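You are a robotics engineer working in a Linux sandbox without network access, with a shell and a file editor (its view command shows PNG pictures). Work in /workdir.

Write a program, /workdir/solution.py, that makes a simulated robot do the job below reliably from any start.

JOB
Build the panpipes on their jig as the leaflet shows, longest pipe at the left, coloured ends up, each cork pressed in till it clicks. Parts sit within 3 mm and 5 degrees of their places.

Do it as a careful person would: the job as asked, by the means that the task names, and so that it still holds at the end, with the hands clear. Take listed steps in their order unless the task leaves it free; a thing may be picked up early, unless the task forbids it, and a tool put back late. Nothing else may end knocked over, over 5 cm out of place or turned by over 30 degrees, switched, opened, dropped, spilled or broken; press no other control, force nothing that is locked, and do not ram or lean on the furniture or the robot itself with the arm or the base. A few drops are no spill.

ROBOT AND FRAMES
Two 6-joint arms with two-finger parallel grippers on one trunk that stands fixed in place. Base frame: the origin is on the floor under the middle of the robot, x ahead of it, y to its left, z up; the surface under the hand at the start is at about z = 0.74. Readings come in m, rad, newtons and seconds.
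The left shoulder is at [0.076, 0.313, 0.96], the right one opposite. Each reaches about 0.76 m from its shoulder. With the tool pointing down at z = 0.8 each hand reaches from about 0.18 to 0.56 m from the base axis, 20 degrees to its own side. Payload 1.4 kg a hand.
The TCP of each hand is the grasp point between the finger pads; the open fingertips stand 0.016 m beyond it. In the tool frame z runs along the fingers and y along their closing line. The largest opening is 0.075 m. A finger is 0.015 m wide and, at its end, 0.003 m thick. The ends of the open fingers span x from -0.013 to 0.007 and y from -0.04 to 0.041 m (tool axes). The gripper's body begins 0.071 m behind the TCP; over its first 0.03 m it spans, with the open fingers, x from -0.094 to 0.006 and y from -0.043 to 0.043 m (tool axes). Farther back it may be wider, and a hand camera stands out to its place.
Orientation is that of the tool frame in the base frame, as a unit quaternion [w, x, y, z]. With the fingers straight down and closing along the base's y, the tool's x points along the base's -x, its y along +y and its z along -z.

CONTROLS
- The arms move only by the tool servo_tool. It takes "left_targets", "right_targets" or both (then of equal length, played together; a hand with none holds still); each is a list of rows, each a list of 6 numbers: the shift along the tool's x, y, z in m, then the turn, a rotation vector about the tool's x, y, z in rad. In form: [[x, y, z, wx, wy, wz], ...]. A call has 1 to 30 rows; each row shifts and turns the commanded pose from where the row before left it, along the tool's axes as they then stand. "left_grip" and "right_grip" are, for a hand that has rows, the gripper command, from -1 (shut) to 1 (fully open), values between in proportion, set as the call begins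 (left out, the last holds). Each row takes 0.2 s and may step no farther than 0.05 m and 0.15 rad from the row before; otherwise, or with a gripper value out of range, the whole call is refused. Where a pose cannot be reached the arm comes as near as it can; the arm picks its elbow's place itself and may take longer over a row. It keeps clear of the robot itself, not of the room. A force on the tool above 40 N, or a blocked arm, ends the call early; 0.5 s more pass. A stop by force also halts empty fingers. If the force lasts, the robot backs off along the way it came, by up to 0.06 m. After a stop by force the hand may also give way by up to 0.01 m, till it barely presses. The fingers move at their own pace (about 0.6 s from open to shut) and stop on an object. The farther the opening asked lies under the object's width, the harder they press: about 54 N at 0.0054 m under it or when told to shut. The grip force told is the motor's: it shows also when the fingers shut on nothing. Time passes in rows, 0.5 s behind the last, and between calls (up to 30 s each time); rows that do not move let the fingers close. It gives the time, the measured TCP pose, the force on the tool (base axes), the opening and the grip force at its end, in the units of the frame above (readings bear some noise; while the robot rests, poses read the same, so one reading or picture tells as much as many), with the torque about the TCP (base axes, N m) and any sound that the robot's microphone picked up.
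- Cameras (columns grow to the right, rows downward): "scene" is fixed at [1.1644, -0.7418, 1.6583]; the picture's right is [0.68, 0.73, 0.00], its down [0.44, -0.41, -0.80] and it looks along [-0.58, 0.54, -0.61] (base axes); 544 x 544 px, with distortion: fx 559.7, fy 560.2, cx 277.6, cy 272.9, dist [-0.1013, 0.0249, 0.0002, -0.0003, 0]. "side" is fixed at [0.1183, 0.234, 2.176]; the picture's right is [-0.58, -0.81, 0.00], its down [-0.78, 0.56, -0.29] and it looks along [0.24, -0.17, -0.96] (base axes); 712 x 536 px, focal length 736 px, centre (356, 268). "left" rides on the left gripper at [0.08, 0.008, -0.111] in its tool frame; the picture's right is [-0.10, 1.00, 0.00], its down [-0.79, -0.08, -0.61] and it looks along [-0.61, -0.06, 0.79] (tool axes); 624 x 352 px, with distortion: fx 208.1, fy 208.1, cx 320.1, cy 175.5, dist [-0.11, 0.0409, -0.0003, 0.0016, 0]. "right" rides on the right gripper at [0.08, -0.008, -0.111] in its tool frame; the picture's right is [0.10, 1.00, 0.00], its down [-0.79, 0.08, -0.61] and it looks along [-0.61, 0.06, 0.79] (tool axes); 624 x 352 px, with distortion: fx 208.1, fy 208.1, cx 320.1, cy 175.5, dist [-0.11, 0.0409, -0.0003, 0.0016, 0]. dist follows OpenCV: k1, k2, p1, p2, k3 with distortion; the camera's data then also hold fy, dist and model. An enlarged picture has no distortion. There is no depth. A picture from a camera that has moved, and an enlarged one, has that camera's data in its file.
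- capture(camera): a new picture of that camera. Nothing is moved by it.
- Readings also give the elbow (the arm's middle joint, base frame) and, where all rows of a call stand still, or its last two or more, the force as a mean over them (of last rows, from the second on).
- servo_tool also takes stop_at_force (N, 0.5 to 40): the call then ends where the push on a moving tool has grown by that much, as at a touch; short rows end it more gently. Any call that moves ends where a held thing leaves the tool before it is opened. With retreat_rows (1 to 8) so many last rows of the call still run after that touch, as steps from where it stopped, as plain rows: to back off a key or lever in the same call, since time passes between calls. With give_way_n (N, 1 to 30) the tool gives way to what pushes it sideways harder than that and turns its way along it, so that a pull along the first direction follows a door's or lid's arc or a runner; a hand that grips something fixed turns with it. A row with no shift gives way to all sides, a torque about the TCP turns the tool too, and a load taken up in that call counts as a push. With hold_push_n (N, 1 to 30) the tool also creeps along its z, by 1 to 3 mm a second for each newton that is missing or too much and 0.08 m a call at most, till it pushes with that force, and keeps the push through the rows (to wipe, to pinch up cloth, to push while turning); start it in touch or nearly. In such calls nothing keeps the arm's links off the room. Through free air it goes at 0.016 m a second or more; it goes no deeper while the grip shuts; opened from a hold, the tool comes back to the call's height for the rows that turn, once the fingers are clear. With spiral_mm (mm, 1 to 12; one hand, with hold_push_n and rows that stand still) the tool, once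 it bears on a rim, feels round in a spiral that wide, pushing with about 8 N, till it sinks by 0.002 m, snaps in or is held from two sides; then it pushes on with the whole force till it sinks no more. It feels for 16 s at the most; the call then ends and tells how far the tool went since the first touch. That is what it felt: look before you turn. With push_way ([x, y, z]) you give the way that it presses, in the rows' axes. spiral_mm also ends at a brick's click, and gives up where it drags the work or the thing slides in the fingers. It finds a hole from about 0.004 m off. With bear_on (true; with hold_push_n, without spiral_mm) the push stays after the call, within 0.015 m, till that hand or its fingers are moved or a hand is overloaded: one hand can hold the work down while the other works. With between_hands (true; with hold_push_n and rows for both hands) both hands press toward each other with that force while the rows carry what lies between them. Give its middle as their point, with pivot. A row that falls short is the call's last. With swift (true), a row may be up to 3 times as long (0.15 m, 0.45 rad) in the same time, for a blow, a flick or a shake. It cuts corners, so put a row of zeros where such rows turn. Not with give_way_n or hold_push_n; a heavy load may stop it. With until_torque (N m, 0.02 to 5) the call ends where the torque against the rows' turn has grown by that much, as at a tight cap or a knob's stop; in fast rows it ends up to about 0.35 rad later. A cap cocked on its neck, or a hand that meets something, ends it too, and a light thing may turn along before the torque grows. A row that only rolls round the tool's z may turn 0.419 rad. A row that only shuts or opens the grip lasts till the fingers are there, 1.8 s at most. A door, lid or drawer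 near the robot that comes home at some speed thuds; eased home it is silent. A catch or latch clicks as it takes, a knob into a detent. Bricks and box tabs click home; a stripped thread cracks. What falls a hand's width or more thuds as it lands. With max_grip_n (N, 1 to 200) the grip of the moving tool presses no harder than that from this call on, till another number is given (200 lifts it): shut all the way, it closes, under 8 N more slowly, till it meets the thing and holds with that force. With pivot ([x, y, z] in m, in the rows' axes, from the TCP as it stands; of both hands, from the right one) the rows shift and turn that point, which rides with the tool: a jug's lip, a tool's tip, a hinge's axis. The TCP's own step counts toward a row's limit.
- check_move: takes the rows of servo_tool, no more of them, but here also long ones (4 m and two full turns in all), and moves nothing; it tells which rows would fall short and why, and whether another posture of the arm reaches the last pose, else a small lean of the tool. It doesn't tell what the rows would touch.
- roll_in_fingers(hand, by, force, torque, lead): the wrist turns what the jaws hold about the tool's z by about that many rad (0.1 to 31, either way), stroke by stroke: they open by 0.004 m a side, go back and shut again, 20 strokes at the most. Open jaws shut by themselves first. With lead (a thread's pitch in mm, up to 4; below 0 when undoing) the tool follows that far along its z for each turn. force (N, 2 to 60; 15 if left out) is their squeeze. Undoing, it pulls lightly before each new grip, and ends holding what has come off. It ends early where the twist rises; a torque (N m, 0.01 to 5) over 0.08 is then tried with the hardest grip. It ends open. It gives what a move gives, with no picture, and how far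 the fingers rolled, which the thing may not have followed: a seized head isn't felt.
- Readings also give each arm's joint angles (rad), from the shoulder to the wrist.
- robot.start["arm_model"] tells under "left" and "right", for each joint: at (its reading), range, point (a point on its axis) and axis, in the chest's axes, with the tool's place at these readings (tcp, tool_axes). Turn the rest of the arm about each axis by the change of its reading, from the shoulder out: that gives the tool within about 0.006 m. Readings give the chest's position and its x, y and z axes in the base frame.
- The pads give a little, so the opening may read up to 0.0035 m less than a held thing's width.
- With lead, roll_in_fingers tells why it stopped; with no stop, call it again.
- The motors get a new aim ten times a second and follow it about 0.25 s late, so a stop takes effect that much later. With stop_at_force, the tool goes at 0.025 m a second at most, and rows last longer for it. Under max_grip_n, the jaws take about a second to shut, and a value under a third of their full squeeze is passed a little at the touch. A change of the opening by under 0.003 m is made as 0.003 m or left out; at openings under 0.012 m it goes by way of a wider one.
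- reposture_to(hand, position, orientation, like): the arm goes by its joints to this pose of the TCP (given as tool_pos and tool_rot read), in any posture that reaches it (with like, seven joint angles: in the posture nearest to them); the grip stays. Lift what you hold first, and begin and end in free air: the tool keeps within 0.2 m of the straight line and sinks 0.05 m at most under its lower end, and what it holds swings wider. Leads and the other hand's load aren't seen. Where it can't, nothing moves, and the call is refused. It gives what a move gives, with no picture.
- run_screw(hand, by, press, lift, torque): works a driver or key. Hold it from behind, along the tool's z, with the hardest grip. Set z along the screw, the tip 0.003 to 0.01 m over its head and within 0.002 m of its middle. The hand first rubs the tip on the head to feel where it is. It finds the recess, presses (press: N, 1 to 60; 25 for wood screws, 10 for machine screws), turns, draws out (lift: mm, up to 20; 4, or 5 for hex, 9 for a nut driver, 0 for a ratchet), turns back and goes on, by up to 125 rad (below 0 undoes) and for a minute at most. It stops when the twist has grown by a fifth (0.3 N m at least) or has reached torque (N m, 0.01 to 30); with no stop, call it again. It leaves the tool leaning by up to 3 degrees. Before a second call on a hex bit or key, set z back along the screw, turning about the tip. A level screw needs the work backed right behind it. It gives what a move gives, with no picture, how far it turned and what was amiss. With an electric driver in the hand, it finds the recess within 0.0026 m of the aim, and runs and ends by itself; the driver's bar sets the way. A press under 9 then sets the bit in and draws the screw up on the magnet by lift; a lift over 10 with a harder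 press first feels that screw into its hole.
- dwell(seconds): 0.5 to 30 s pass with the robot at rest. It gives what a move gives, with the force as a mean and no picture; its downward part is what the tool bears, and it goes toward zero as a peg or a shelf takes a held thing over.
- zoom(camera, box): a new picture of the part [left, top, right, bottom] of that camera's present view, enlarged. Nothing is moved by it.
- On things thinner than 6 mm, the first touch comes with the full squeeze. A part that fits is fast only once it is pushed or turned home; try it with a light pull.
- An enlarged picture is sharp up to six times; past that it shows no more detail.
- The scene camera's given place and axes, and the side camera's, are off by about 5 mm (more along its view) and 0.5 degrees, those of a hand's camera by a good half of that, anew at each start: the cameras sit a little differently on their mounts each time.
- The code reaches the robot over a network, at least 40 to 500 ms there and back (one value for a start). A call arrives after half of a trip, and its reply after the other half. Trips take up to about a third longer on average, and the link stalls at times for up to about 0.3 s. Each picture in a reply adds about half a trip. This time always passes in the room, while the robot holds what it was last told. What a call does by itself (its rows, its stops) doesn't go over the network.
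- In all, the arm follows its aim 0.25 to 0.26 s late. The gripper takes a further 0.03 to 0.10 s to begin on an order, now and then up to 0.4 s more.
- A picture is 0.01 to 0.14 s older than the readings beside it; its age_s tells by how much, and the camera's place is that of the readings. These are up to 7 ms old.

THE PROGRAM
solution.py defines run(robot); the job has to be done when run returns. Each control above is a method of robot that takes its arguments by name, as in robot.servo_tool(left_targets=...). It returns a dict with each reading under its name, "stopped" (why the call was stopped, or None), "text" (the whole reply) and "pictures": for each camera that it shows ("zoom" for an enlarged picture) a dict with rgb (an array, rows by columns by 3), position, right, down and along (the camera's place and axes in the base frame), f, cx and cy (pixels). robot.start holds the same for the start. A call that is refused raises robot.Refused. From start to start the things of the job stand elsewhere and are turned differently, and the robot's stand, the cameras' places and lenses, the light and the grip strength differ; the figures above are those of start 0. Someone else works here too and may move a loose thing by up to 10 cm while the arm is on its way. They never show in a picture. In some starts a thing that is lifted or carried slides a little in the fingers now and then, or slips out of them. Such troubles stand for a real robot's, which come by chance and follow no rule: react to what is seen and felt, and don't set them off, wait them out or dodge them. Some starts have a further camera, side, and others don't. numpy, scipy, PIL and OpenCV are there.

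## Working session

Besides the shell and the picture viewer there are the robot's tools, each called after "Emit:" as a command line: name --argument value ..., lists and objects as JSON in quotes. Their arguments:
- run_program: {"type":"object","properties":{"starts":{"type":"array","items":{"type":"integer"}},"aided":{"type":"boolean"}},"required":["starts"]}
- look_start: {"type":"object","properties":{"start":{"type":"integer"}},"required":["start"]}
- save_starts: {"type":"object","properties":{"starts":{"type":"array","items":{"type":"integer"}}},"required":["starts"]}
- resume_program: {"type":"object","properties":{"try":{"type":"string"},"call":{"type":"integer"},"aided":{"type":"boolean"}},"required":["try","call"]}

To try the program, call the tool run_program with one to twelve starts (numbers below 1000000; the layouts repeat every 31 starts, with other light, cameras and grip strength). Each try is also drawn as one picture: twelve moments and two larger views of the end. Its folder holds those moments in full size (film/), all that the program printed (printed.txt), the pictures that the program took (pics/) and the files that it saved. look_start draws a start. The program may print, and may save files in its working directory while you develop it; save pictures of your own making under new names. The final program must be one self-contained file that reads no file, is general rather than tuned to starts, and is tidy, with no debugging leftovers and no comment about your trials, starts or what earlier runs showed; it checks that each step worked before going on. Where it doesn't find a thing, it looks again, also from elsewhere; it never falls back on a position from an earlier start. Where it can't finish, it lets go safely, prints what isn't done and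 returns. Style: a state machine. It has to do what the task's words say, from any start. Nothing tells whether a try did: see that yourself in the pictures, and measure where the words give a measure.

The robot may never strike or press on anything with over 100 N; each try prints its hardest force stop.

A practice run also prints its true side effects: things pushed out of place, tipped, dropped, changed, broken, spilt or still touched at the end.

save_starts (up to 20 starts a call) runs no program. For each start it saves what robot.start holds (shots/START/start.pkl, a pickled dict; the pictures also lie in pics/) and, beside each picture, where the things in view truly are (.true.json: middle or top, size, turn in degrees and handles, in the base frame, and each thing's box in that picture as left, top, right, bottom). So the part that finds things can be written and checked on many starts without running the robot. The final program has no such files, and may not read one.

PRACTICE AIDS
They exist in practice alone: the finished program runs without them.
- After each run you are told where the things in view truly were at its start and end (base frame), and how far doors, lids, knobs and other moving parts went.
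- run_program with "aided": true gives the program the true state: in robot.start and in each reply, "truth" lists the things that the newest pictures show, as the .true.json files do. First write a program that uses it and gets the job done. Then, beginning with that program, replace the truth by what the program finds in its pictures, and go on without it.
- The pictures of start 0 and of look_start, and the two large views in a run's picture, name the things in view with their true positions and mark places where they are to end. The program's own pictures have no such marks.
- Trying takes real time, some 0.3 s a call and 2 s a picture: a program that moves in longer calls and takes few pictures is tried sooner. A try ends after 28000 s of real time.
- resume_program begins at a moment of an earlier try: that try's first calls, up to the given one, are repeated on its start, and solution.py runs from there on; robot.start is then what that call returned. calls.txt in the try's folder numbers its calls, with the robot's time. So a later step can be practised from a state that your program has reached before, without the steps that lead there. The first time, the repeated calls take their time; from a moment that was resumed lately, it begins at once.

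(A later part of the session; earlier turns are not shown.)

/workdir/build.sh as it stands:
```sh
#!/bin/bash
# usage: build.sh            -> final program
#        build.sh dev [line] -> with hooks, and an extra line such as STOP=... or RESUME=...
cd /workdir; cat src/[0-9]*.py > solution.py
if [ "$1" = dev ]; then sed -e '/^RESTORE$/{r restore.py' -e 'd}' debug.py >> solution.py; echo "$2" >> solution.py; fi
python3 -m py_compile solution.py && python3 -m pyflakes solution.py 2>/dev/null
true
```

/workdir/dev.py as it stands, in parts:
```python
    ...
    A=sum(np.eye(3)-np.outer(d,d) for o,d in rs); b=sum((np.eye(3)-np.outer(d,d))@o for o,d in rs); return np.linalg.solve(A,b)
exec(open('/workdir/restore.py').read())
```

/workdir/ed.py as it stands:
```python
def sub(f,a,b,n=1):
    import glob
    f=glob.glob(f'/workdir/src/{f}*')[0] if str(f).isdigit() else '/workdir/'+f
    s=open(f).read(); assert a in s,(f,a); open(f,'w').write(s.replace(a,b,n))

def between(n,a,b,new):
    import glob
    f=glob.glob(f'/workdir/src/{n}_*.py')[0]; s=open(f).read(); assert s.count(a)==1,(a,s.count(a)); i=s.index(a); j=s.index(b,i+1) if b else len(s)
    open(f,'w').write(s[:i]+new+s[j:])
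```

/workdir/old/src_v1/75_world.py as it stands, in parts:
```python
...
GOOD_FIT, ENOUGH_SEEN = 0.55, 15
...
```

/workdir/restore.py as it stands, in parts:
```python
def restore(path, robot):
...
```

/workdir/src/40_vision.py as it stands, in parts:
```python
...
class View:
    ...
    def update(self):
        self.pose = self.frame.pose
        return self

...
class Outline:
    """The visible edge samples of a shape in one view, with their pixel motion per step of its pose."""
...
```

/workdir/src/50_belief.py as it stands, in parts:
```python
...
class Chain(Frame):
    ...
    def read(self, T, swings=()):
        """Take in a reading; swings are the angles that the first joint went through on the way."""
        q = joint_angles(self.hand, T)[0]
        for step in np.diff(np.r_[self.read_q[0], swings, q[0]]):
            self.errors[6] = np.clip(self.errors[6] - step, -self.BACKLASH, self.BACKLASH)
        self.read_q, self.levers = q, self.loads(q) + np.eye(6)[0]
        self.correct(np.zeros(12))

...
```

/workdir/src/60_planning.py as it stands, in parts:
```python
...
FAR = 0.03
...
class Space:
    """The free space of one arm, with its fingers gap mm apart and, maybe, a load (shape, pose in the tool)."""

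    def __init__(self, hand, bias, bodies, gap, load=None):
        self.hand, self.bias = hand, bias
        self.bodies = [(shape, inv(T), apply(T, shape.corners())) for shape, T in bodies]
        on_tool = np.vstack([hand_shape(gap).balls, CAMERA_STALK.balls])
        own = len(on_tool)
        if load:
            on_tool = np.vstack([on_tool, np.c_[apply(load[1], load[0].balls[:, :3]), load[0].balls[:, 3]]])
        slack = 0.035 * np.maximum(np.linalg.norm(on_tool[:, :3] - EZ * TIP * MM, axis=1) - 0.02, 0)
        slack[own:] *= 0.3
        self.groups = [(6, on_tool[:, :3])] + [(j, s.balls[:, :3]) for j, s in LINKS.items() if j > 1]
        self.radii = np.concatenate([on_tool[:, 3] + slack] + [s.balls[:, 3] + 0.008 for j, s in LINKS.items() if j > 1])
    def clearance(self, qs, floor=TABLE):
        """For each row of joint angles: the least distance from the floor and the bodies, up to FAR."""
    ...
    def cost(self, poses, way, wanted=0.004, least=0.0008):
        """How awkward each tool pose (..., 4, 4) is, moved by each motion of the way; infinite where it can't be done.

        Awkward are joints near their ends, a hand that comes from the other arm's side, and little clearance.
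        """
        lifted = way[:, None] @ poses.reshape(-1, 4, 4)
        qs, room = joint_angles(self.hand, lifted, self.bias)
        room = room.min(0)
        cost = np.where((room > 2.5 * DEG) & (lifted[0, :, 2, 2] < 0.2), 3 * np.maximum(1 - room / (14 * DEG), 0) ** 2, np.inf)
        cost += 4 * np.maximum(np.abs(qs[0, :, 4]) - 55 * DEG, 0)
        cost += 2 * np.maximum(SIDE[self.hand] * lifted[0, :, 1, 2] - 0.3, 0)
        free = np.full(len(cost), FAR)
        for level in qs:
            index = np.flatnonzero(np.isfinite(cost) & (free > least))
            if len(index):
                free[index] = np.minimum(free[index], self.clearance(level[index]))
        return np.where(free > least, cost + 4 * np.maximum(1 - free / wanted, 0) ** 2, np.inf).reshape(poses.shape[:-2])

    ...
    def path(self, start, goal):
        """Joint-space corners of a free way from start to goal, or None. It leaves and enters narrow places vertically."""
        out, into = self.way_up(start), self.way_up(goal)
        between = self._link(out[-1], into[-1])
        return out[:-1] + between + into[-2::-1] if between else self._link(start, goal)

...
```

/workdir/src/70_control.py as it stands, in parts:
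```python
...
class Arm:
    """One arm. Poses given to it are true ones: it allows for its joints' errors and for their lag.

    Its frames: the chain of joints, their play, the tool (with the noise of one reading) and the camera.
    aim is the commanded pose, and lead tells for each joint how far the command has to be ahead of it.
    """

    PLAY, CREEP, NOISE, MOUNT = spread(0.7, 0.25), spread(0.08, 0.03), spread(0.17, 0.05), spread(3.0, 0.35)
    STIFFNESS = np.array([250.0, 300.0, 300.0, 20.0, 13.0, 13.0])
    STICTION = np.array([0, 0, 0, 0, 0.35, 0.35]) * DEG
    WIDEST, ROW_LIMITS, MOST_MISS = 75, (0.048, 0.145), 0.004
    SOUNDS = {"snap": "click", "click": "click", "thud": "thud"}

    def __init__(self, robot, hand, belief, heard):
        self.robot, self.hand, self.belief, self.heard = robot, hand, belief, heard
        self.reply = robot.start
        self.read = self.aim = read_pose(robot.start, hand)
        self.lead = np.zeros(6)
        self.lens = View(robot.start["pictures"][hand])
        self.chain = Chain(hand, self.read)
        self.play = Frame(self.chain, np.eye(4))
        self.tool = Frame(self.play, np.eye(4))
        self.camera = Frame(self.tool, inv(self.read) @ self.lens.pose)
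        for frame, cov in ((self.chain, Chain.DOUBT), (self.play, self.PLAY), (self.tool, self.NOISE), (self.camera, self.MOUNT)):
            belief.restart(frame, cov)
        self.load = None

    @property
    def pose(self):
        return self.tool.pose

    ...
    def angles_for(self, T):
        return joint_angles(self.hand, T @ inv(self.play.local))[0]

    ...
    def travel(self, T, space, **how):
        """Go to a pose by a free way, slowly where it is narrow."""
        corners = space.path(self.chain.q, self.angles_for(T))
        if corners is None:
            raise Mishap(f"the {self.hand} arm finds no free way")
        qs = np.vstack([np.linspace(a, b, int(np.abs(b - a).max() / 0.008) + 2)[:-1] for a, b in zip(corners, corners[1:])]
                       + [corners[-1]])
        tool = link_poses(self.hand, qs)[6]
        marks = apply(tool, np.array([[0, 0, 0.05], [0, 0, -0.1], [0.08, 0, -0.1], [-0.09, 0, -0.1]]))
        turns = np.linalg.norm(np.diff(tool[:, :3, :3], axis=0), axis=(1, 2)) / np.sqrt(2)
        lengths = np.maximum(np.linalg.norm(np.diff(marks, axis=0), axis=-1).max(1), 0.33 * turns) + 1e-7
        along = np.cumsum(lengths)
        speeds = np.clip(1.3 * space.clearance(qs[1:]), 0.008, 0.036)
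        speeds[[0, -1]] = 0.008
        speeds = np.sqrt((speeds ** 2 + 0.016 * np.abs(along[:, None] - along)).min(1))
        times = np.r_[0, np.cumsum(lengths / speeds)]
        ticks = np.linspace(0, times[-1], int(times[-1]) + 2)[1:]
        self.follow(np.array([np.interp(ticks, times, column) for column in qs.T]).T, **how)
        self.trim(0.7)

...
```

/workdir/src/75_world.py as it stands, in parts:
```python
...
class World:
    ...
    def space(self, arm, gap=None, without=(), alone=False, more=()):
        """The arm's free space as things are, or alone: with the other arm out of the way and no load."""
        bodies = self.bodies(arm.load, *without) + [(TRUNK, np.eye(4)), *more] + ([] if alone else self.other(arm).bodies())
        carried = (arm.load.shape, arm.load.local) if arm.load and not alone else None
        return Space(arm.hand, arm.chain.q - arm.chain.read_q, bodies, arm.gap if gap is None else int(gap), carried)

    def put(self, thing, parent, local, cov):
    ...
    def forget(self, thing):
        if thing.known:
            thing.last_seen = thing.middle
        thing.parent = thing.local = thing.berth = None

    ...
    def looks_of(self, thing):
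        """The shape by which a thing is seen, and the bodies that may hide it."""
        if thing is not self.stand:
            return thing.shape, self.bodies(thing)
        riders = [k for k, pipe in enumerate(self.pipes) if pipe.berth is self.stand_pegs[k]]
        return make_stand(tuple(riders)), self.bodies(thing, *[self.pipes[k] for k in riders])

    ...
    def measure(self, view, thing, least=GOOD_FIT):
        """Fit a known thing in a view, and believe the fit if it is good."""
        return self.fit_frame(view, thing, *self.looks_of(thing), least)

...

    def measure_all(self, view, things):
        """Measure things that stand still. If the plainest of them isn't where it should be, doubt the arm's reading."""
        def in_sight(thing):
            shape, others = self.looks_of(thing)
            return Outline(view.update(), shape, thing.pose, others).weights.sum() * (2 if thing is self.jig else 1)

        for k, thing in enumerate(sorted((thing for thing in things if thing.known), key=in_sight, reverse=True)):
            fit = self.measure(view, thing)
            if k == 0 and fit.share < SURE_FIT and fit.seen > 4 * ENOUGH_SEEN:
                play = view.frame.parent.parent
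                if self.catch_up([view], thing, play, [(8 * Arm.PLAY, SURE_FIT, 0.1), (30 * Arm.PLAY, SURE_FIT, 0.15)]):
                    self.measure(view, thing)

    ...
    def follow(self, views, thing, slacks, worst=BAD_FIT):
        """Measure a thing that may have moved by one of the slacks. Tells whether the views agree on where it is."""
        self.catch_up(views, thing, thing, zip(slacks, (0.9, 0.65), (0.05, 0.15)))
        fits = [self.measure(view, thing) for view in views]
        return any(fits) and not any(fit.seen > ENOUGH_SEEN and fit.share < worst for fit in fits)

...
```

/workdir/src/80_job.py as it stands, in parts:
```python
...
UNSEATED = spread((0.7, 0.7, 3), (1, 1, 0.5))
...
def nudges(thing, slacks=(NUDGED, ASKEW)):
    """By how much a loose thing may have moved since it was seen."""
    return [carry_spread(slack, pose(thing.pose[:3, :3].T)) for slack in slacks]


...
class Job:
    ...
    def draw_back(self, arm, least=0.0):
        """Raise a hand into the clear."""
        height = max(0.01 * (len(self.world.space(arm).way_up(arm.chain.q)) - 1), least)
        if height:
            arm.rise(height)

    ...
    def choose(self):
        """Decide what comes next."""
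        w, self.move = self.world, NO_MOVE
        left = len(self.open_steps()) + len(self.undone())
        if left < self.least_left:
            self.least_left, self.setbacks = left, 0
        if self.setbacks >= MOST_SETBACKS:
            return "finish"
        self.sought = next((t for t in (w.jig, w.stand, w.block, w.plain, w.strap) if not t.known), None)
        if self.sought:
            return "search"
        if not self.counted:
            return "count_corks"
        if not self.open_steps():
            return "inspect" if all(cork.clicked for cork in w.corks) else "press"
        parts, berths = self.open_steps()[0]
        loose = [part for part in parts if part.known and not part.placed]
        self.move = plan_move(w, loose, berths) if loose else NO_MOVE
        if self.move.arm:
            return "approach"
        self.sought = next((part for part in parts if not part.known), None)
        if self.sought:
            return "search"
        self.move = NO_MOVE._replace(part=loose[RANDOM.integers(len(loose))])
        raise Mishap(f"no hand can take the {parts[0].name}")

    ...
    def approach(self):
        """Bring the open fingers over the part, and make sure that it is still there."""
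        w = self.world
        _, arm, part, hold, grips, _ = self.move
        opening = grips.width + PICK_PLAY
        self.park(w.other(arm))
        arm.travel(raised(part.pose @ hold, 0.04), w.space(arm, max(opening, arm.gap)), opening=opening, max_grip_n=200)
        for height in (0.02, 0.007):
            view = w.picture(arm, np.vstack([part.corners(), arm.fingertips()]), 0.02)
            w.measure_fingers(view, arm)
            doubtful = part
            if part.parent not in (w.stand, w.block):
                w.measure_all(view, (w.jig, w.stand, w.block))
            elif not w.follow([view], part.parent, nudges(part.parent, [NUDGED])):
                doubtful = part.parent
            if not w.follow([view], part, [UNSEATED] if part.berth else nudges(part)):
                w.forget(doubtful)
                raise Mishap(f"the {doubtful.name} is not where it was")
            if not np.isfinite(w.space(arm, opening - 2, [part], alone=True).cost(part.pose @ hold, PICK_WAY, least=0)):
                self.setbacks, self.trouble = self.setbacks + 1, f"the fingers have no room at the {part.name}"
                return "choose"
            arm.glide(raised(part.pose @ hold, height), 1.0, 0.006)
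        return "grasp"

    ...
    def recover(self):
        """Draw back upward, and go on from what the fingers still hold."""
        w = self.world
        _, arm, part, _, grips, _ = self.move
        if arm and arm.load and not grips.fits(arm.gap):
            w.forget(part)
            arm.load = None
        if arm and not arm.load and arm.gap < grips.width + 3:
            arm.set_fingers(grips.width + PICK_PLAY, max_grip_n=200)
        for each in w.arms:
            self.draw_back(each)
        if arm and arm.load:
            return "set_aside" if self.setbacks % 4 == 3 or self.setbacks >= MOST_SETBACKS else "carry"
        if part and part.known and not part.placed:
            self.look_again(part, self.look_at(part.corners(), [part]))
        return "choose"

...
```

```bash
cd /workdir && cat src/20_shape.py src/25_arm.py; cat restore.py; cat ov.py
```

```text
# ---------------------------------------------------------------- shapes

PAINTED = 2


class Shape:
    """A rigid thing: convex solids, balls that fill it, and samples of the edges that show in pictures.

    Sizes are given in mm. An edge sample is a row of: centre, tangent, the normals of the two faces
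    that meet there, rounding radius, kind (+-1 for a cylinder's outline, or PAINTED), weight.
    tint weighs the logarithms of red, green and blue so that the thing stands out from the table by 1.
    """

    def __init__(self, step=2.5, tint=None):
        self.step, self.tint = step, tint
        self.edges = np.zeros((0, 15))
        self.planes, self.first_plane = np.zeros((0, 4)), []
        self.solids = np.zeros((0, 7))
        self.balls = np.zeros((0, 4))
        self.low, self.high = np.full(3, np.inf), np.full(3, -np.inf)

    def _add_edges(self, centres, tangents, n1, n2, radius=0.0, kind=0, weight=1.0):
        if weight > 0:
            n = len(centres)
            vectors = [np.broadcast_to(v, (n, 3)) for v in (centres * MM, tangents, n1, n2)]
            rows = np.hstack(vectors + [np.tile([radius * MM, kind, weight], (n, 1))])
            self.edges = np.vstack([self.edges, rows])

    def line(self, a, b, n1, n2, **how):
        a, b = np.asarray(a, float), np.asarray(b, float)
        n = max(1, int(norm(b - a) / self.step + 0.37))
        self._add_edges(a + np.outer((np.arange(n) + 0.5) / n, b - a), unit(b - a), n1, n2, **how)

    def print_on(self, corners, normal, weight=1.0):
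        """A convex patch of another colour on a face."""
        corners = np.asarray(corners, float)
        for a, b in zip(corners, np.roll(corners, -1, 0)):
            inward = unit(np.cross(normal, b - a))
            inward *= np.sign(inward @ (corners.mean(0) - a))
            self.line(a, b, normal, inward, kind=PAINTED, weight=weight)

    def hull(self, corners):
        corners = np.asarray(corners, float) * MM
        planes = ConvexHull(corners).equations
        planes = planes[np.unique(planes.round(5), axis=0, return_index=True)[1]]
        self.first_plane.append(len(self.planes))
        self.planes = np.vstack([self.planes, planes])
        self.low, self.high = np.minimum(self.low, corners.min(0)), np.maximum(self.high, corners.max(0))
        return self

    def box_edges(self, low, high, rounding, weight=(1, 1, 1), foot=0.4, hollow=False):
        """The edges of an upright box, or of the hollow of a sleeve; weight is by the edges' direction.

        The bottom edges, which lie in shade, count by the factor foot.
        """
        middle, half = (low + high) / 2, (high - low) / 2
        flip = np.array([-1, -1, 1]) if hollow else np.ones(3)
        inner = half - rounding * flip
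        for k, s, t in itertools.product(range(2 if hollow else 3), (-1, 1), (-1, 1)):
            along, n1, n2 = np.eye(3)[k], s * np.eye(3)[k - 1], t * np.eye(3)[k - 2]
            centre = middle + (n1 + n2) * inner
            self.line(centre - along * (half - rounding), centre + along * (half - rounding), n1 * flip, n2 * flip,
                      radius=rounding, weight=weight[k] * (foot if min(n1[2], n2[2]) < 0 else 1))

    def box(self, low, high, rounding=0.0, weight=1.0, foot=0.4):
        low, high = np.minimum(low, high).astype(float), np.maximum(low, high).astype(float)
        middle, half = (low + high) / 2, (high - low) / 2
        self.box_edges(low, high, rounding, [weight] * 3, foot)
        self.solids = np.vstack([self.solids, np.r_[middle, half, 0] * MM])
        return self.hull(middle + np.array(list(itertools.product((-1, 1), repeat=3))) * (half - 0.3 * rounding))

    def circle(self, x, y, z, r, n1=(0, 1), n2=(0, 1), weight=1.0):
        """A level circle; the faces' normals are given as (outward, upward)."""
        n = max(8, int(2 * np.pi * r / self.step + 0.37))
        turn = (np.arange(n) + 0.5) * 2 * np.pi / n
        out = np.c_[np.cos(turn), np.sin(turn), np.zeros(n)]
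        self._add_edges(np.array([x, y, z]) + r * out, np.cross(EZ, out),
                        out * n1[0] + EZ * n1[1], out * n2[0] + EZ * n2[1], weight=weight)

    def round(self, x, y, r, low, high, chamfer=(0.0, 0.0), weight=1.0, ends=(1.0, 1.0)):
        """An upright cylinder with chamfers at its bottom and top; ends weighs the edges there."""
        for side in (-1, 1):
            self.line((x, y, low + chamfer[0]), (x, y, high - chamfer[1]), EZ, EZ, radius=r, kind=side, weight=weight)
        rings = []
        for z, c, up, w in zip((low, high), chamfer, (-1, 1), ends):
            slope = unit([1, up]) if c else (0, up)
            self.circle(x, y, z - up * c, r, (1, 0), slope, weight * w)
            if c:
                self.circle(x, y, z, r - c, slope, (0, up), weight * w)
            rings.append((z - up * c / 2, r - 0.1))
        self.solids = np.vstack([self.solids, np.array([x, y, (low + high) / 2, 0, 0, (high - low) / 2, r]) * MM])
        turn = np.arange(16) * np.pi / 8
        return self.hull([(x + q * np.cos(a), y + q * np.sin(a), z) for z, q in rings for a in turn])

    def fill(self, low, high, radius, gap):
        """Balls that stand for a box (or a line) in clearance checks."""
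        axes = [np.linspace(a, b, int(np.ceil(abs(b - a) / gap)) + 1) for a, b in zip(low, high)]
        centres = np.array(list(itertools.product(*axes)))
        self.balls = np.vstack([self.balls, np.c_[centres, np.full(len(centres), radius)] * MM])
        return self

    def corners(self):
        return np.array(list(itertools.product(*zip(self.low, self.high))))

    def outline(self, eye):
        """Edge points, tangents, outward directions (zero at creases), weights and which of them can show."""
        e = self.edges
        centre, tangent, n1, n2 = e[:, 0:3], e[:, 3:6], e[:, 6:9], e[:, 9:12]
        radius, kind, weight = e[:, 12:13], e[:, 13:14], e[:, 14]
        view = unit(eye - centre)
        facing = (n1 * view).sum(1)
        front1, front2 = facing > 0, (n2 * view).sum(1) > 0
        across, bisector = unit(np.cross(tangent, view)), unit(n1 + n2)
        tube, painted = np.abs(kind[:, 0]) == 1, kind[:, 0] == PAINTED
        rim = ~painted & (tube | (front1 != front2))
        outward = across * np.where(tube[:, None], kind, np.sign((across * bisector).sum(1, keepdims=True)))
        points = centre + radius * np.where(rim[:, None], outward, bisector)
        crease = (kind[:, 0] == 0) & front1 & front2 & (radius[:, 0] < 1.3 * MM)
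        weight = weight * np.where(painted, np.clip(3 * facing - 0.5, 0, 1), np.where(rim, 1, 0.35))
        outward = np.where(painted[:, None], n2, outward * rim[:, None])
        return points, tangent, outward, weight, rim | crease | (painted & (weight > 0))

    def hides(self, points, eye, margin):
        """Which points the solids, grown by margin, hide from the eye."""
        normals, offsets = self.planes[:, :3], self.planes[:, 3] - margin
        at_point, at_eye = points @ normals.T + offsets, eye @ normals.T + offsets
        cut = at_point / np.where(at_point == at_eye, 1e-12, at_point - at_eye)
        enter = np.maximum.reduceat(np.where(at_point > 0, np.where(at_eye > 0, 2, cut), 0), self.first_plane, 1)
        leave = np.minimum.reduceat(np.where((at_point <= 0) & (at_eye > 0), cut, 1), self.first_plane, 1)
        return (enter < leave).any(1)

    def distance(self, points):
        """Each point's distance from the boxes and cylinders; negative inside."""
        beyond = np.abs(points[:, None] - self.solids[:, :3]) - self.solids[:, 3:6]
        x, y, z = beyond[..., 0], beyond[..., 1], beyond[..., 2]
        level = np.hypot(np.maximum(x, 0), np.maximum(y, 0)) + np.minimum(np.maximum(x, y), 0) - self.solids[:, 6]
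        return (np.hypot(np.maximum(level, 0), np.maximum(z, 0)) + np.minimum(np.maximum(level, z), 0)).min(1)


def hidden(points, eye, bodies, margin=0.0):
    """Which points one of the bodies (shape, pose) hides from the eye."""
    result = np.zeros(len(points), bool)
    rays = points - eye
    for shape, T in bodies:
        middle = apply(T, (shape.low + shape.high) / 2) - eye
        nearest = rays * np.clip(rays @ middle / (rays * rays).sum(1), 0, 1)[:, None]
        near = ~result & (np.linalg.norm(nearest - middle, axis=1) < norm(shape.high - shape.low) / 2 + 3 * MM)
        if near.any():
            back = inv(T)
            result[near] = shape.hides(apply(back, points[near]), apply(back, eye), margin)
    return result


def gaps_to(shape, poses, bodies):
    """For each of a shape's poses: its least distance from the bodies, below zero where it would lie inside one."""
    centres = apply(poses, shape.balls[:, :3]).reshape(-1, 3)
    gaps = np.full(len(centres), 1.0)
    for body, T in bodies:
        local = apply(inv(T), centres)
        near = np.flatnonzero(((local > body.low - 0.05) & (local < body.high + 0.05)).all(1))
        if len(near):
            gaps[near] = np.minimum(gaps[near], body.distance(local[near]))
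    return (gaps.reshape(len(poses), -1) - shape.balls[:, 3]).min(1, initial=1.0)


# ---------------------------------------------------------------- the arms' geometry

HANDS = ("left", "right")
SIDE = {"left": 1, "right": -1}
UPPER_ARM, FOREARM, WRIST_LINK, SHOULDER_STEP = 0.264, np.array([0.245, 0, 0.06]), 0.074, 0.02
WRIST_TO_TCP = np.array([0.044, 0, 0.1663])
TOOL_AHEAD = np.array([[0, 0, 1.0], [0, 1, 0], [-1, 0, 0]])
TOOL_DOWN = np.diag([-1.0, 1, -1])
JOINT_LOW = np.array([-1.7, -0.9, 0.30, -1.535, -1.535, -2.059])
JOINT_HIGH = np.array([1.7, 2.059, 2.85, 1.535, 1.535, 2.059])
JOINT_AXES = np.array([EZ, EY, EY, EY, EZ, EX])


def arm_base(hand):
    return np.array([0.06, 0.3 * SIDE[hand], 0.96])


def link_poses(hand, q):
    """The frames of the six joints and of the tool, for joint angles (..., 6) in this file's own signs."""
    offsets = (arm_base(hand), EX * SHOULDER_STEP, EZ * UPPER_ARM, FOREARM, EX * WRIST_LINK, np.zeros(3))
    angles = np.moveaxis(q - np.array([0, 0, np.pi / 2, 0, 0, 0]), -1, 0)
    T, frames = np.eye(4), []
    for offset, axis, angle in zip(offsets, JOINT_AXES, angles):
        T = T @ shift(offset) @ spins(axis, angle)
        frames.append(T)
    return frames + [T @ pose(TOOL_AHEAD, TOOL_AHEAD @ WRIST_TO_TCP)]


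def joint_angles(hand, T, bias=0.0):
    """Joint angles for tool poses (..., 4, 4), and how far (rad) inside their ranges they lie, with and without the bias."""
    R = T[..., :3, :3]
    wrist = T[..., :3, 3] - R @ WRIST_TO_TCP - arm_base(hand)
    swing = np.arctan2(wrist[..., 1], wrist[..., 0])
    M = R @ TOOL_AHEAD.T
    c, s = np.cos(swing)[..., None], np.sin(swing)[..., None]
    out, across = c * M[..., 0, :] + s * M[..., 1, :], c * M[..., 1, :] - s * M[..., 0, :]
    pitch = np.arctan2(-M[..., 2, 0], out[..., 0])
    r = np.hypot(wrist[..., 0], wrist[..., 1]) - SHOULDER_STEP - WRIST_LINK * np.cos(pitch)
    z = wrist[..., 2] + WRIST_LINK * np.sin(pitch)
    forearm = norm(FOREARM)
    cosine = (r * r + z * z - UPPER_ARM ** 2 - forearm ** 2) / (2 * UPPER_ARM * forearm)
    bend = np.arccos(np.clip(cosine, -1, 1))
    shoulder = np.arctan2(r, z) - np.arctan2(forearm * np.sin(bend), UPPER_ARM + forearm * np.cos(bend))
    elbow = bend + np.arctan2(FOREARM[2], FOREARM[0])
    q = np.stack([swing, shoulder, elbow, pitch - shoulder - elbow + np.pi / 2,
                  np.arcsin(np.clip(across[..., 0], -1, 1)), np.arctan2(-across[..., 2], across[..., 1])], -1)
    room = np.minimum(q - np.maximum(bias, 0) - JOINT_LOW, JOINT_HIGH + np.minimum(bias, 0) - q) * [1, 1, 0.6, 1, 1, 1]
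    return q, room.min(-1) - 5 * np.maximum(cosine - 1, 0)


def point_slopes(frames, point):
    """How a point (..., 3) that rides on the tool moves with each joint: (..., 6, 3)."""
    return np.stack([np.cross(F[..., :3, :3] @ axis, point - F[..., :3, 3]) for F, axis in zip(frames, JOINT_AXES)], -2)


def tool_rotation(heading, tilt=0.0, lean=0.0):
    """Fingers down, the camera looking along heading; tilt swings the fingers that way, lean sideways."""
    return rot(EZ * heading) @ rot(EX * lean) @ rot(-EY * tilt) @ TOOL_DOWN


TIP, FINGER_FRONT, FINGER_BACK = 16.0, 6.5, -5.8
# Cuts through a finger: z, how far back it reaches in x, and its inner and outer face in y.
FINGER_CUTS = ((TIP, FINGER_BACK, 0.0, 2.9), (-10.9, -31.3, 0.9, 7.6), (-34.0, -56.0, 2.9, 17.2), (-59.0, -92.0, 4.0, 28.0))


@functools.lru_cache(maxsize=64)
def hand_shape(gap):
    """The gripper with its fingers gap mm apart, in the tool frame."""
    s = Shape(1.5)
    slope = unit([-1, 0, 1])
    for e in (-1, 1):
        cuts = [np.array([(x, e * (gap / 2 + y), z) for x in (FINGER_FRONT, back) for y in (inner, outer)])
                for z, back, inner, outer in FINGER_CUTS]
        for near, far in zip(cuts, cuts[1:]):
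            s.hull(np.vstack([near, far]))
        for near, far in zip(cuts[:2], cuts[1:3]):
            s.line(near[1], far[1], EX, unit([0, e, 0.3]))
            s.line(near[0], far[0], EX, -e * EY, weight=0.3)
            s.line(near[2], far[2], -e * EY, slope, weight=0.6)
        s.line(cuts[0][0], cuts[0][1], EX, EZ, weight=4)
        s.line(cuts[0][0], cuts[0][2], -e * EY, EZ)
        heights, backs, inners, outers = np.array(FINGER_CUTS[::-1]).T
        for z in (14.4, 11, 7, 2, -4, -11, -20, -31, -46):
            back, inner, outer = (np.interp(z, heights, v) for v in (backs, inners, outers))
            r, y = (outer - inner) / 2, e * (gap / 2 + (inner + outer) / 2)
            s.fill((back + 1.2 * r, y, z), (FINGER_FRONT - r, y, z), r, 2.3 * r)
        s.fill((-82, e * (gap / 2 + 18), -60), (-4, e * (gap / 2 + 18), -60), 12, 20)
    s.box((-94, -46, -100), (6, 46, -62), weight=0).fill((-79, -31, -80), (-9, 31, -80), 18, 31)
    s.round(-44, 0, 32, -200, -100, weight=0).fill((-44, 0, -120), (-44, 0, -180), 35, 30)
    return s


def make_links(grown=0):
    """Rough bodies of the upper arm, the forearm and the wrist, by the number of their joint."""
    def box(low, high):
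        return Shape().box(np.subtract(low, grown), np.add(high, grown), weight=0)

    return {1: box((-35, -42, -30), (35, 42, 295)).fill((0, 0, 60), (0, 0, 264), 48, 52),
            2: box((-30, -40, 15), (275, 40, 92)).fill((20, 0, 52), (245, 0, 52), 46, 45),
            3: box((-32, -40, -32), (108, 40, 92)).fill((0, 0, 5), (74, 0, 55), 44, 74)}


LINKS, LINK_BULKS = make_links(), make_links(14)
CAMERA_STALK = Shape().box((-15, -14, -128), (96, 14, -100), weight=0)
CAMERA_STALK.fill((0, 0, -116), (60, 0, -116), 10, 15).fill((82, -6, -114), (82, 6, -114), 18, 12)
HAND_BULK = Shape().box((-94, -66, -200), (8, 66, -45), weight=0).box((-50, -48, -45), (8, 48, TIP), weight=0)
TRUNK = Shape().box((-150, -420, 700), (175, 420, 870), weight=0).round(0, 0, 45, 870, 2000, weight=0)
def restore(path, robot):
    import pickle, os
    named = {k: v for k, v in globals().items() if isinstance(v, (Shape, type))}
    named.update({f'pipe{k}': v for k, v in enumerate(PIPES)}); named.update(robot=robot, refused=getattr(robot, 'Refused', KeyError), grips=None)
    for k, v in pickle.load(open(os.path.dirname(path) + '/lens.pkl', 'rb')).items(): named[k] = View.__new__(View); vars(named[k]).update(v)
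    class U(pickle.Unpickler):
        def persistent_load(self, k): return (k[1] if k[0] == 'reply' else k) if isinstance(k, tuple) else named[k]
    job, calls = U(open(path, 'rb')).load(); w = job.world
    if 'DBG' in globals(): DBG['calls'] = calls
    old = job.move.part.grips if job.move and job.move.part else []
    for part, fresh in zip(w.parts, [new_band('', PLAIN_BAND)] + [new_pipe(k) for k in range(8)] + [new_band('', STRAP_BAND)] + [new_cork()] * 8): part.grips = fresh.grips; part.presses = getattr(part, 'presses', 0)
    if not hasattr(job, 'setbacks'): job.setbacks, job.least_left, job.counted, job.move = 0, np.inf, True, NO_MOVE
    if job.move.grips: job.move = job.move._replace(grips=job.move.part.grips[old.index(job.move.grips)])
    if not hasattr(job, 'unseen'):
        job.unseen = []
        for b in w.stand_pegs + w.jig_pegs + w.holes + w.mouths + list(w.homes.values()):
            b.price = 0; b.gates = [gate(g.height / MM, g.marks / MM, g[2][1] / MM) for g in b.gates]
        w.homes = {p: [b] for p, b in w.homes.items()}; w.homes[w.strap] += [strap_posts(w.jig, (13, 6), 0.6), strap_posts(w.jig, (25, 14, 8), 1.2)]
        job.steps = [(p, w.homes[p[0]] if p[0] in w.homes else [b]) for p, b in job.steps]
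        if job.move.berth and job.move.berth.lying: job.move.berth.gates = (NO_GATE,)
    w.heard = getattr(w, 'heard', set())
    for arm in w.arms: arm.heard = w.heard; arm.chain.correct(np.zeros(12))
    return job
import sys,cv2,numpy as np,glob,os
ims=[]
for n in sys.argv[1:]:
    if 's' in n:
        a,b=n.split('s'); run=f'/workdir/runs/{int(a):03d}_start{b}'; continue
    f=f'{run}/o{int(n):04d}.jpg'
    ims.append(cv2.imread(f) if os.path.exists(f) else np.zeros((352,624,3),np.uint8))
ims=[cv2.resize(i,(624,352)) for i in ims]
if len(ims)%2: ims.append(ims[0]*0)
cv2.imwrite('/workdir/v/ov.png',np.vstack([np.hstack(ims[i:i+2]) for i in range(0,len(ims),2)]))
```

```bash
cd /workdir && cat ed.py && cp -r src old/src_0600 && cat > e1.py <<'EOF'
from ed import *
sub(60, '''    """The free space of one arm, with its fingers gap mm apart and, maybe, a load (shape, pose in the tool)."""

    def __init__(self, hand, bias, bodies, gap, load=None):
        self.hand, self.bias = hand, bias
''', '''    """The free space of one arm, with its fingers gap mm apart and, maybe, a load (shape, pose in the tool)."""

    def __init__(self, hand, bias, bodies, gap, load=None, shunned=()):
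        self.hand, self.bias, self.shunned = hand, bias, shunned
''')
sub(60, '''        Awkward are joints near their ends, a hand that comes from the other arm's side, and little clearance.
''', '''        Awkward are joints near their ends, a hand that comes from the other arm's side, little clearance, and shunned poses.
''')
sub(60, '''        free = np.full(len(cost), FAR)
        for level in qs:
''', '''        for T in self.shunned:
            cost += np.exp(-(((lifted[-1] - T) / (0.5, 0.5, 0.5, 0.03)) ** 2).sum((1, 2)))
        free = np.full(len(cost), FAR)
        for level in qs:
''')
sub(70, '''    aim is the commanded pose, and lead tells for each joint how far the command has to be ahead of it.
''', '''    aim is the commanded pose, and lead tells for each joint how far the command has to be ahead of it.
    goal is where it last set out for; shunned are the goals at which things have gone wrong.
''')
sub(70, '''        self.load = None

    @property
    def pose(self):
''', '''        self.load, self.goal, self.shunned = None, self.read, []

    @property
    def pose(self):
''')
sub(70, '''        corners = space.path(self.chain.q, self.angles_for(T))
''', '''        self.goal, corners = T, space.path(self.chain.q, self.angles_for(T))
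''')
sub(75, '''        return Space(arm.hand, arm.chain.q - arm.chain.read_q, bodies, arm.gap if gap is None else int(gap), carried)
''', '''        return Space(arm.hand, arm.chain.q - arm.chain.read_q, bodies, arm.gap if gap is None else int(gap), carried, arm.shunned)
''')
between(75, '    def measure_all(self', '            fit = self.measure(view, thing)\n', '''    def in_sight(self, view, thing):
        """How much of a thing's outline should show in a view."""
        shape, others = self.looks_of(thing)
        return Outline(view.update(), shape, thing.pose, others).weights.sum()

    def measure_all(self, view, things):
        """Measure things that stand still. If the plainest of them isn't where it should be, doubt the arm's reading."""
        known = (thing for thing in things if thing.known)
        for k, thing in enumerate(sorted(known, key=lambda t: -self.in_sight(view, t) * (2 if t is self.jig else 1))):
''')
sub(80, '''            self.least_left, self.setbacks = left, 0
''', '''            self.least_left, self.setbacks, w.left.shunned, w.right.shunned = left, 0, [], []
''')
sub(80, '''            if not w.follow([view], part, [UNSEATED] if part.berth else nudges(part)):
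                w.forget(doubtful)
''', '''            found = w.follow([view], part, [UNSEATED] if part.berth else nudges(part))
            if not found and (doubtful is not part or w.in_sight(view, part) > 1.3 * ENOUGH_SEEN):
                w.forget(doubtful)
''')
sub(80, '''        """Bring the open fingers over the part, and make sure that it is still there."""
''', '''        """Bring the open fingers over the part, and make sure that it is still there, unless other things hide it."""
''')
sub(80, '''        for each in w.arms:
            self.draw_back(each)
''', '''        for each in w.arms:
            each.shunned.append(each.goal)
            self.draw_back(each)
''')
EOF
python3 e1.py && sed -n '/def in_sight/,/def catch_up/p' src/75_world.py
python3 - <<'EOF'
s=open('/workdir/restore.py').read()
s=s.replace("for arm in w.arms: arm.heard = w.heard;","for arm in w.arms: arm.heard = w.heard; arm.goal = getattr(arm, 'goal', arm.read); arm.shunned = getattr(arm, 'shunned', []);")
open('/workdir/restore.py','w').write(s)
EOF
./build.sh dev 'RESUME="/workdir/runs/028_start9/ck0794.pkl"'
```

```text
def sub(f,a,b,n=1):
    import glob
    f=glob.glob(f'/workdir/src/{f}*')[0] if str(f).isdigit() else '/workdir/'+f
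    s=open(f).read(); assert a in s,(f,a); open(f,'w').write(s.replace(a,b,n))

def between(n,a,b,new):
    import glob
    f=glob.glob(f'/workdir/src/{n}_*.py')[0]; s=open(f).read(); assert s.count(a)==1,(a,s.count(a)); i=s.index(a); j=s.index(b,i+1) if b else len(s)
    open(f,'w').write(s[:i]+new+s[j:])
    def in_sight(self, view, thing):
        """How much of a thing's outline should show in a view."""
        shape, others = self.looks_of(thing)
        return Outline(view.update(), shape, thing.pose, others).weights.sum()

    def measure_all(self, view, things):
        """Measure things that stand still. If the plainest of them isn't where it should be, doubt the arm's reading."""
        known = (thing for thing in things if thing.known)
        for k, thing in enumerate(sorted(known, key=lambda t: -self.in_sight(view, t) * (2 if t is self.jig else 1))):
            fit = self.measure(view, thing)
            if k == 0 and fit.share < SURE_FIT and fit.seen > 4 * ENOUGH_SEEN:
                play = view.frame.parent.parent
                if self.catch_up([view], thing, play, [(8 * Arm.PLAY, SURE_FIT, 0.1), (30 * Arm.PLAY, SURE_FIT, 0.15)]):
                    self.measure(view, thing)

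    def catch_up(self, views, thing, mover, trials):
```

Emit:
resume_program --try "028_start9" --call 794

```text
start 9: the program ran to its end; ended at 1610 s after 145 calls; force stops 0; side effects: none; picture: runs/029_start9/film.png
truly, at the start (base frame, m): plain band middle [0.352, 0.215, 0.748], turned 42.0 degrees; strap band middle [0.597, 0.253, 0.748], turned -94.0 degrees; cane pipe middle [0.521, 0.442, 0.838], turned -91.0 degrees; cane pipe middle [0.52, 0.39, 0.829], turned -91.0 degrees; cane pipe middle [0.522, 0.494, 0.821], turned -91.0 degrees; cane pipe middle [0.47, 0.495, 0.81], turned -91.0 degrees; cane pipe middle [0.468, 0.391, 0.804], turned -91.0 degrees; cane pipe middle [0.417, 0.444, 0.797], turned -91.0 degrees; cane pipe middle [0.416, 0.392, 0.792], turned -91.0 degrees; cane pipe middle [0.418, 0.496, 0.788], turned -91.0 degrees; tuning cork middle [0.464, 0.019, 0.749], turned -164.0 degrees; tuning cork middle [0.461, -0.03, 0.749], turned 55.0 degrees; tuning cork middle [0.403, -0.112, 0.749], turned -150.0 degrees; tuning cork middle [0.515, 0.046, 0.755], turned 0.0 degrees; tuning cork middle [0.512, -0.14, 0.749], turned -90.0 degrees; tuning cork middle [0.574, 0.069, 0.749], turned -83.0 degrees
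truly, at the end (base frame, m): plain band middle [0.51, 0.18, 0.778], turned -90.0 degrees; strap band middle [0.51, 0.18, 0.81], turned -90.0 degrees; cane pipe middle [0.51, 0.253, 0.846], turned 120.0 degrees; cane pipe middle [0.51, 0.232, 0.837], turned -160.0 degrees; cane pipe middle [0.51, 0.211, 0.829], turned -160.0 degrees; cane pipe middle [0.51, 0.19, 0.819], turned -90.0 degrees; cane pipe middle [0.51, 0.17, 0.812], turned 37.0 degrees; cane pipe middle [0.51, 0.148, 0.805], turned 37.0 degrees; cane pipe middle [0.51, 0.127, 0.801], turned 46.0 degrees; cane pipe middle [0.51, 0.106, 0.797], turned -160.0 degrees; tuning cork middle [0.51, 0.17, 0.867], turned -95.0 degrees; tuning cork middle [0.51, 0.211, 0.9], turned -131.0 degrees; tuning cork middle [0.51, 0.253, 0.934], turned -169.0 degrees; tuning cork middle [0.51, 0.148, 0.852], turned -133.0 degrees; tuning cork middle [0.51, 0.19, 0.879], turned -129.0 degrees; tuning cork middle [0.51, 0.106, 0.835], turned -102.0 degrees
calls 939 real 516s cpu 14s open 0 clicked 8 unseen []
794 search cork
```

```bash
cd /workdir && ./build.sh dev && du -sh runs && df -h /workdir | tail -1
```

```text
1.6G	runs
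/dev/vda        252G  3.1G   79G   4% /
```

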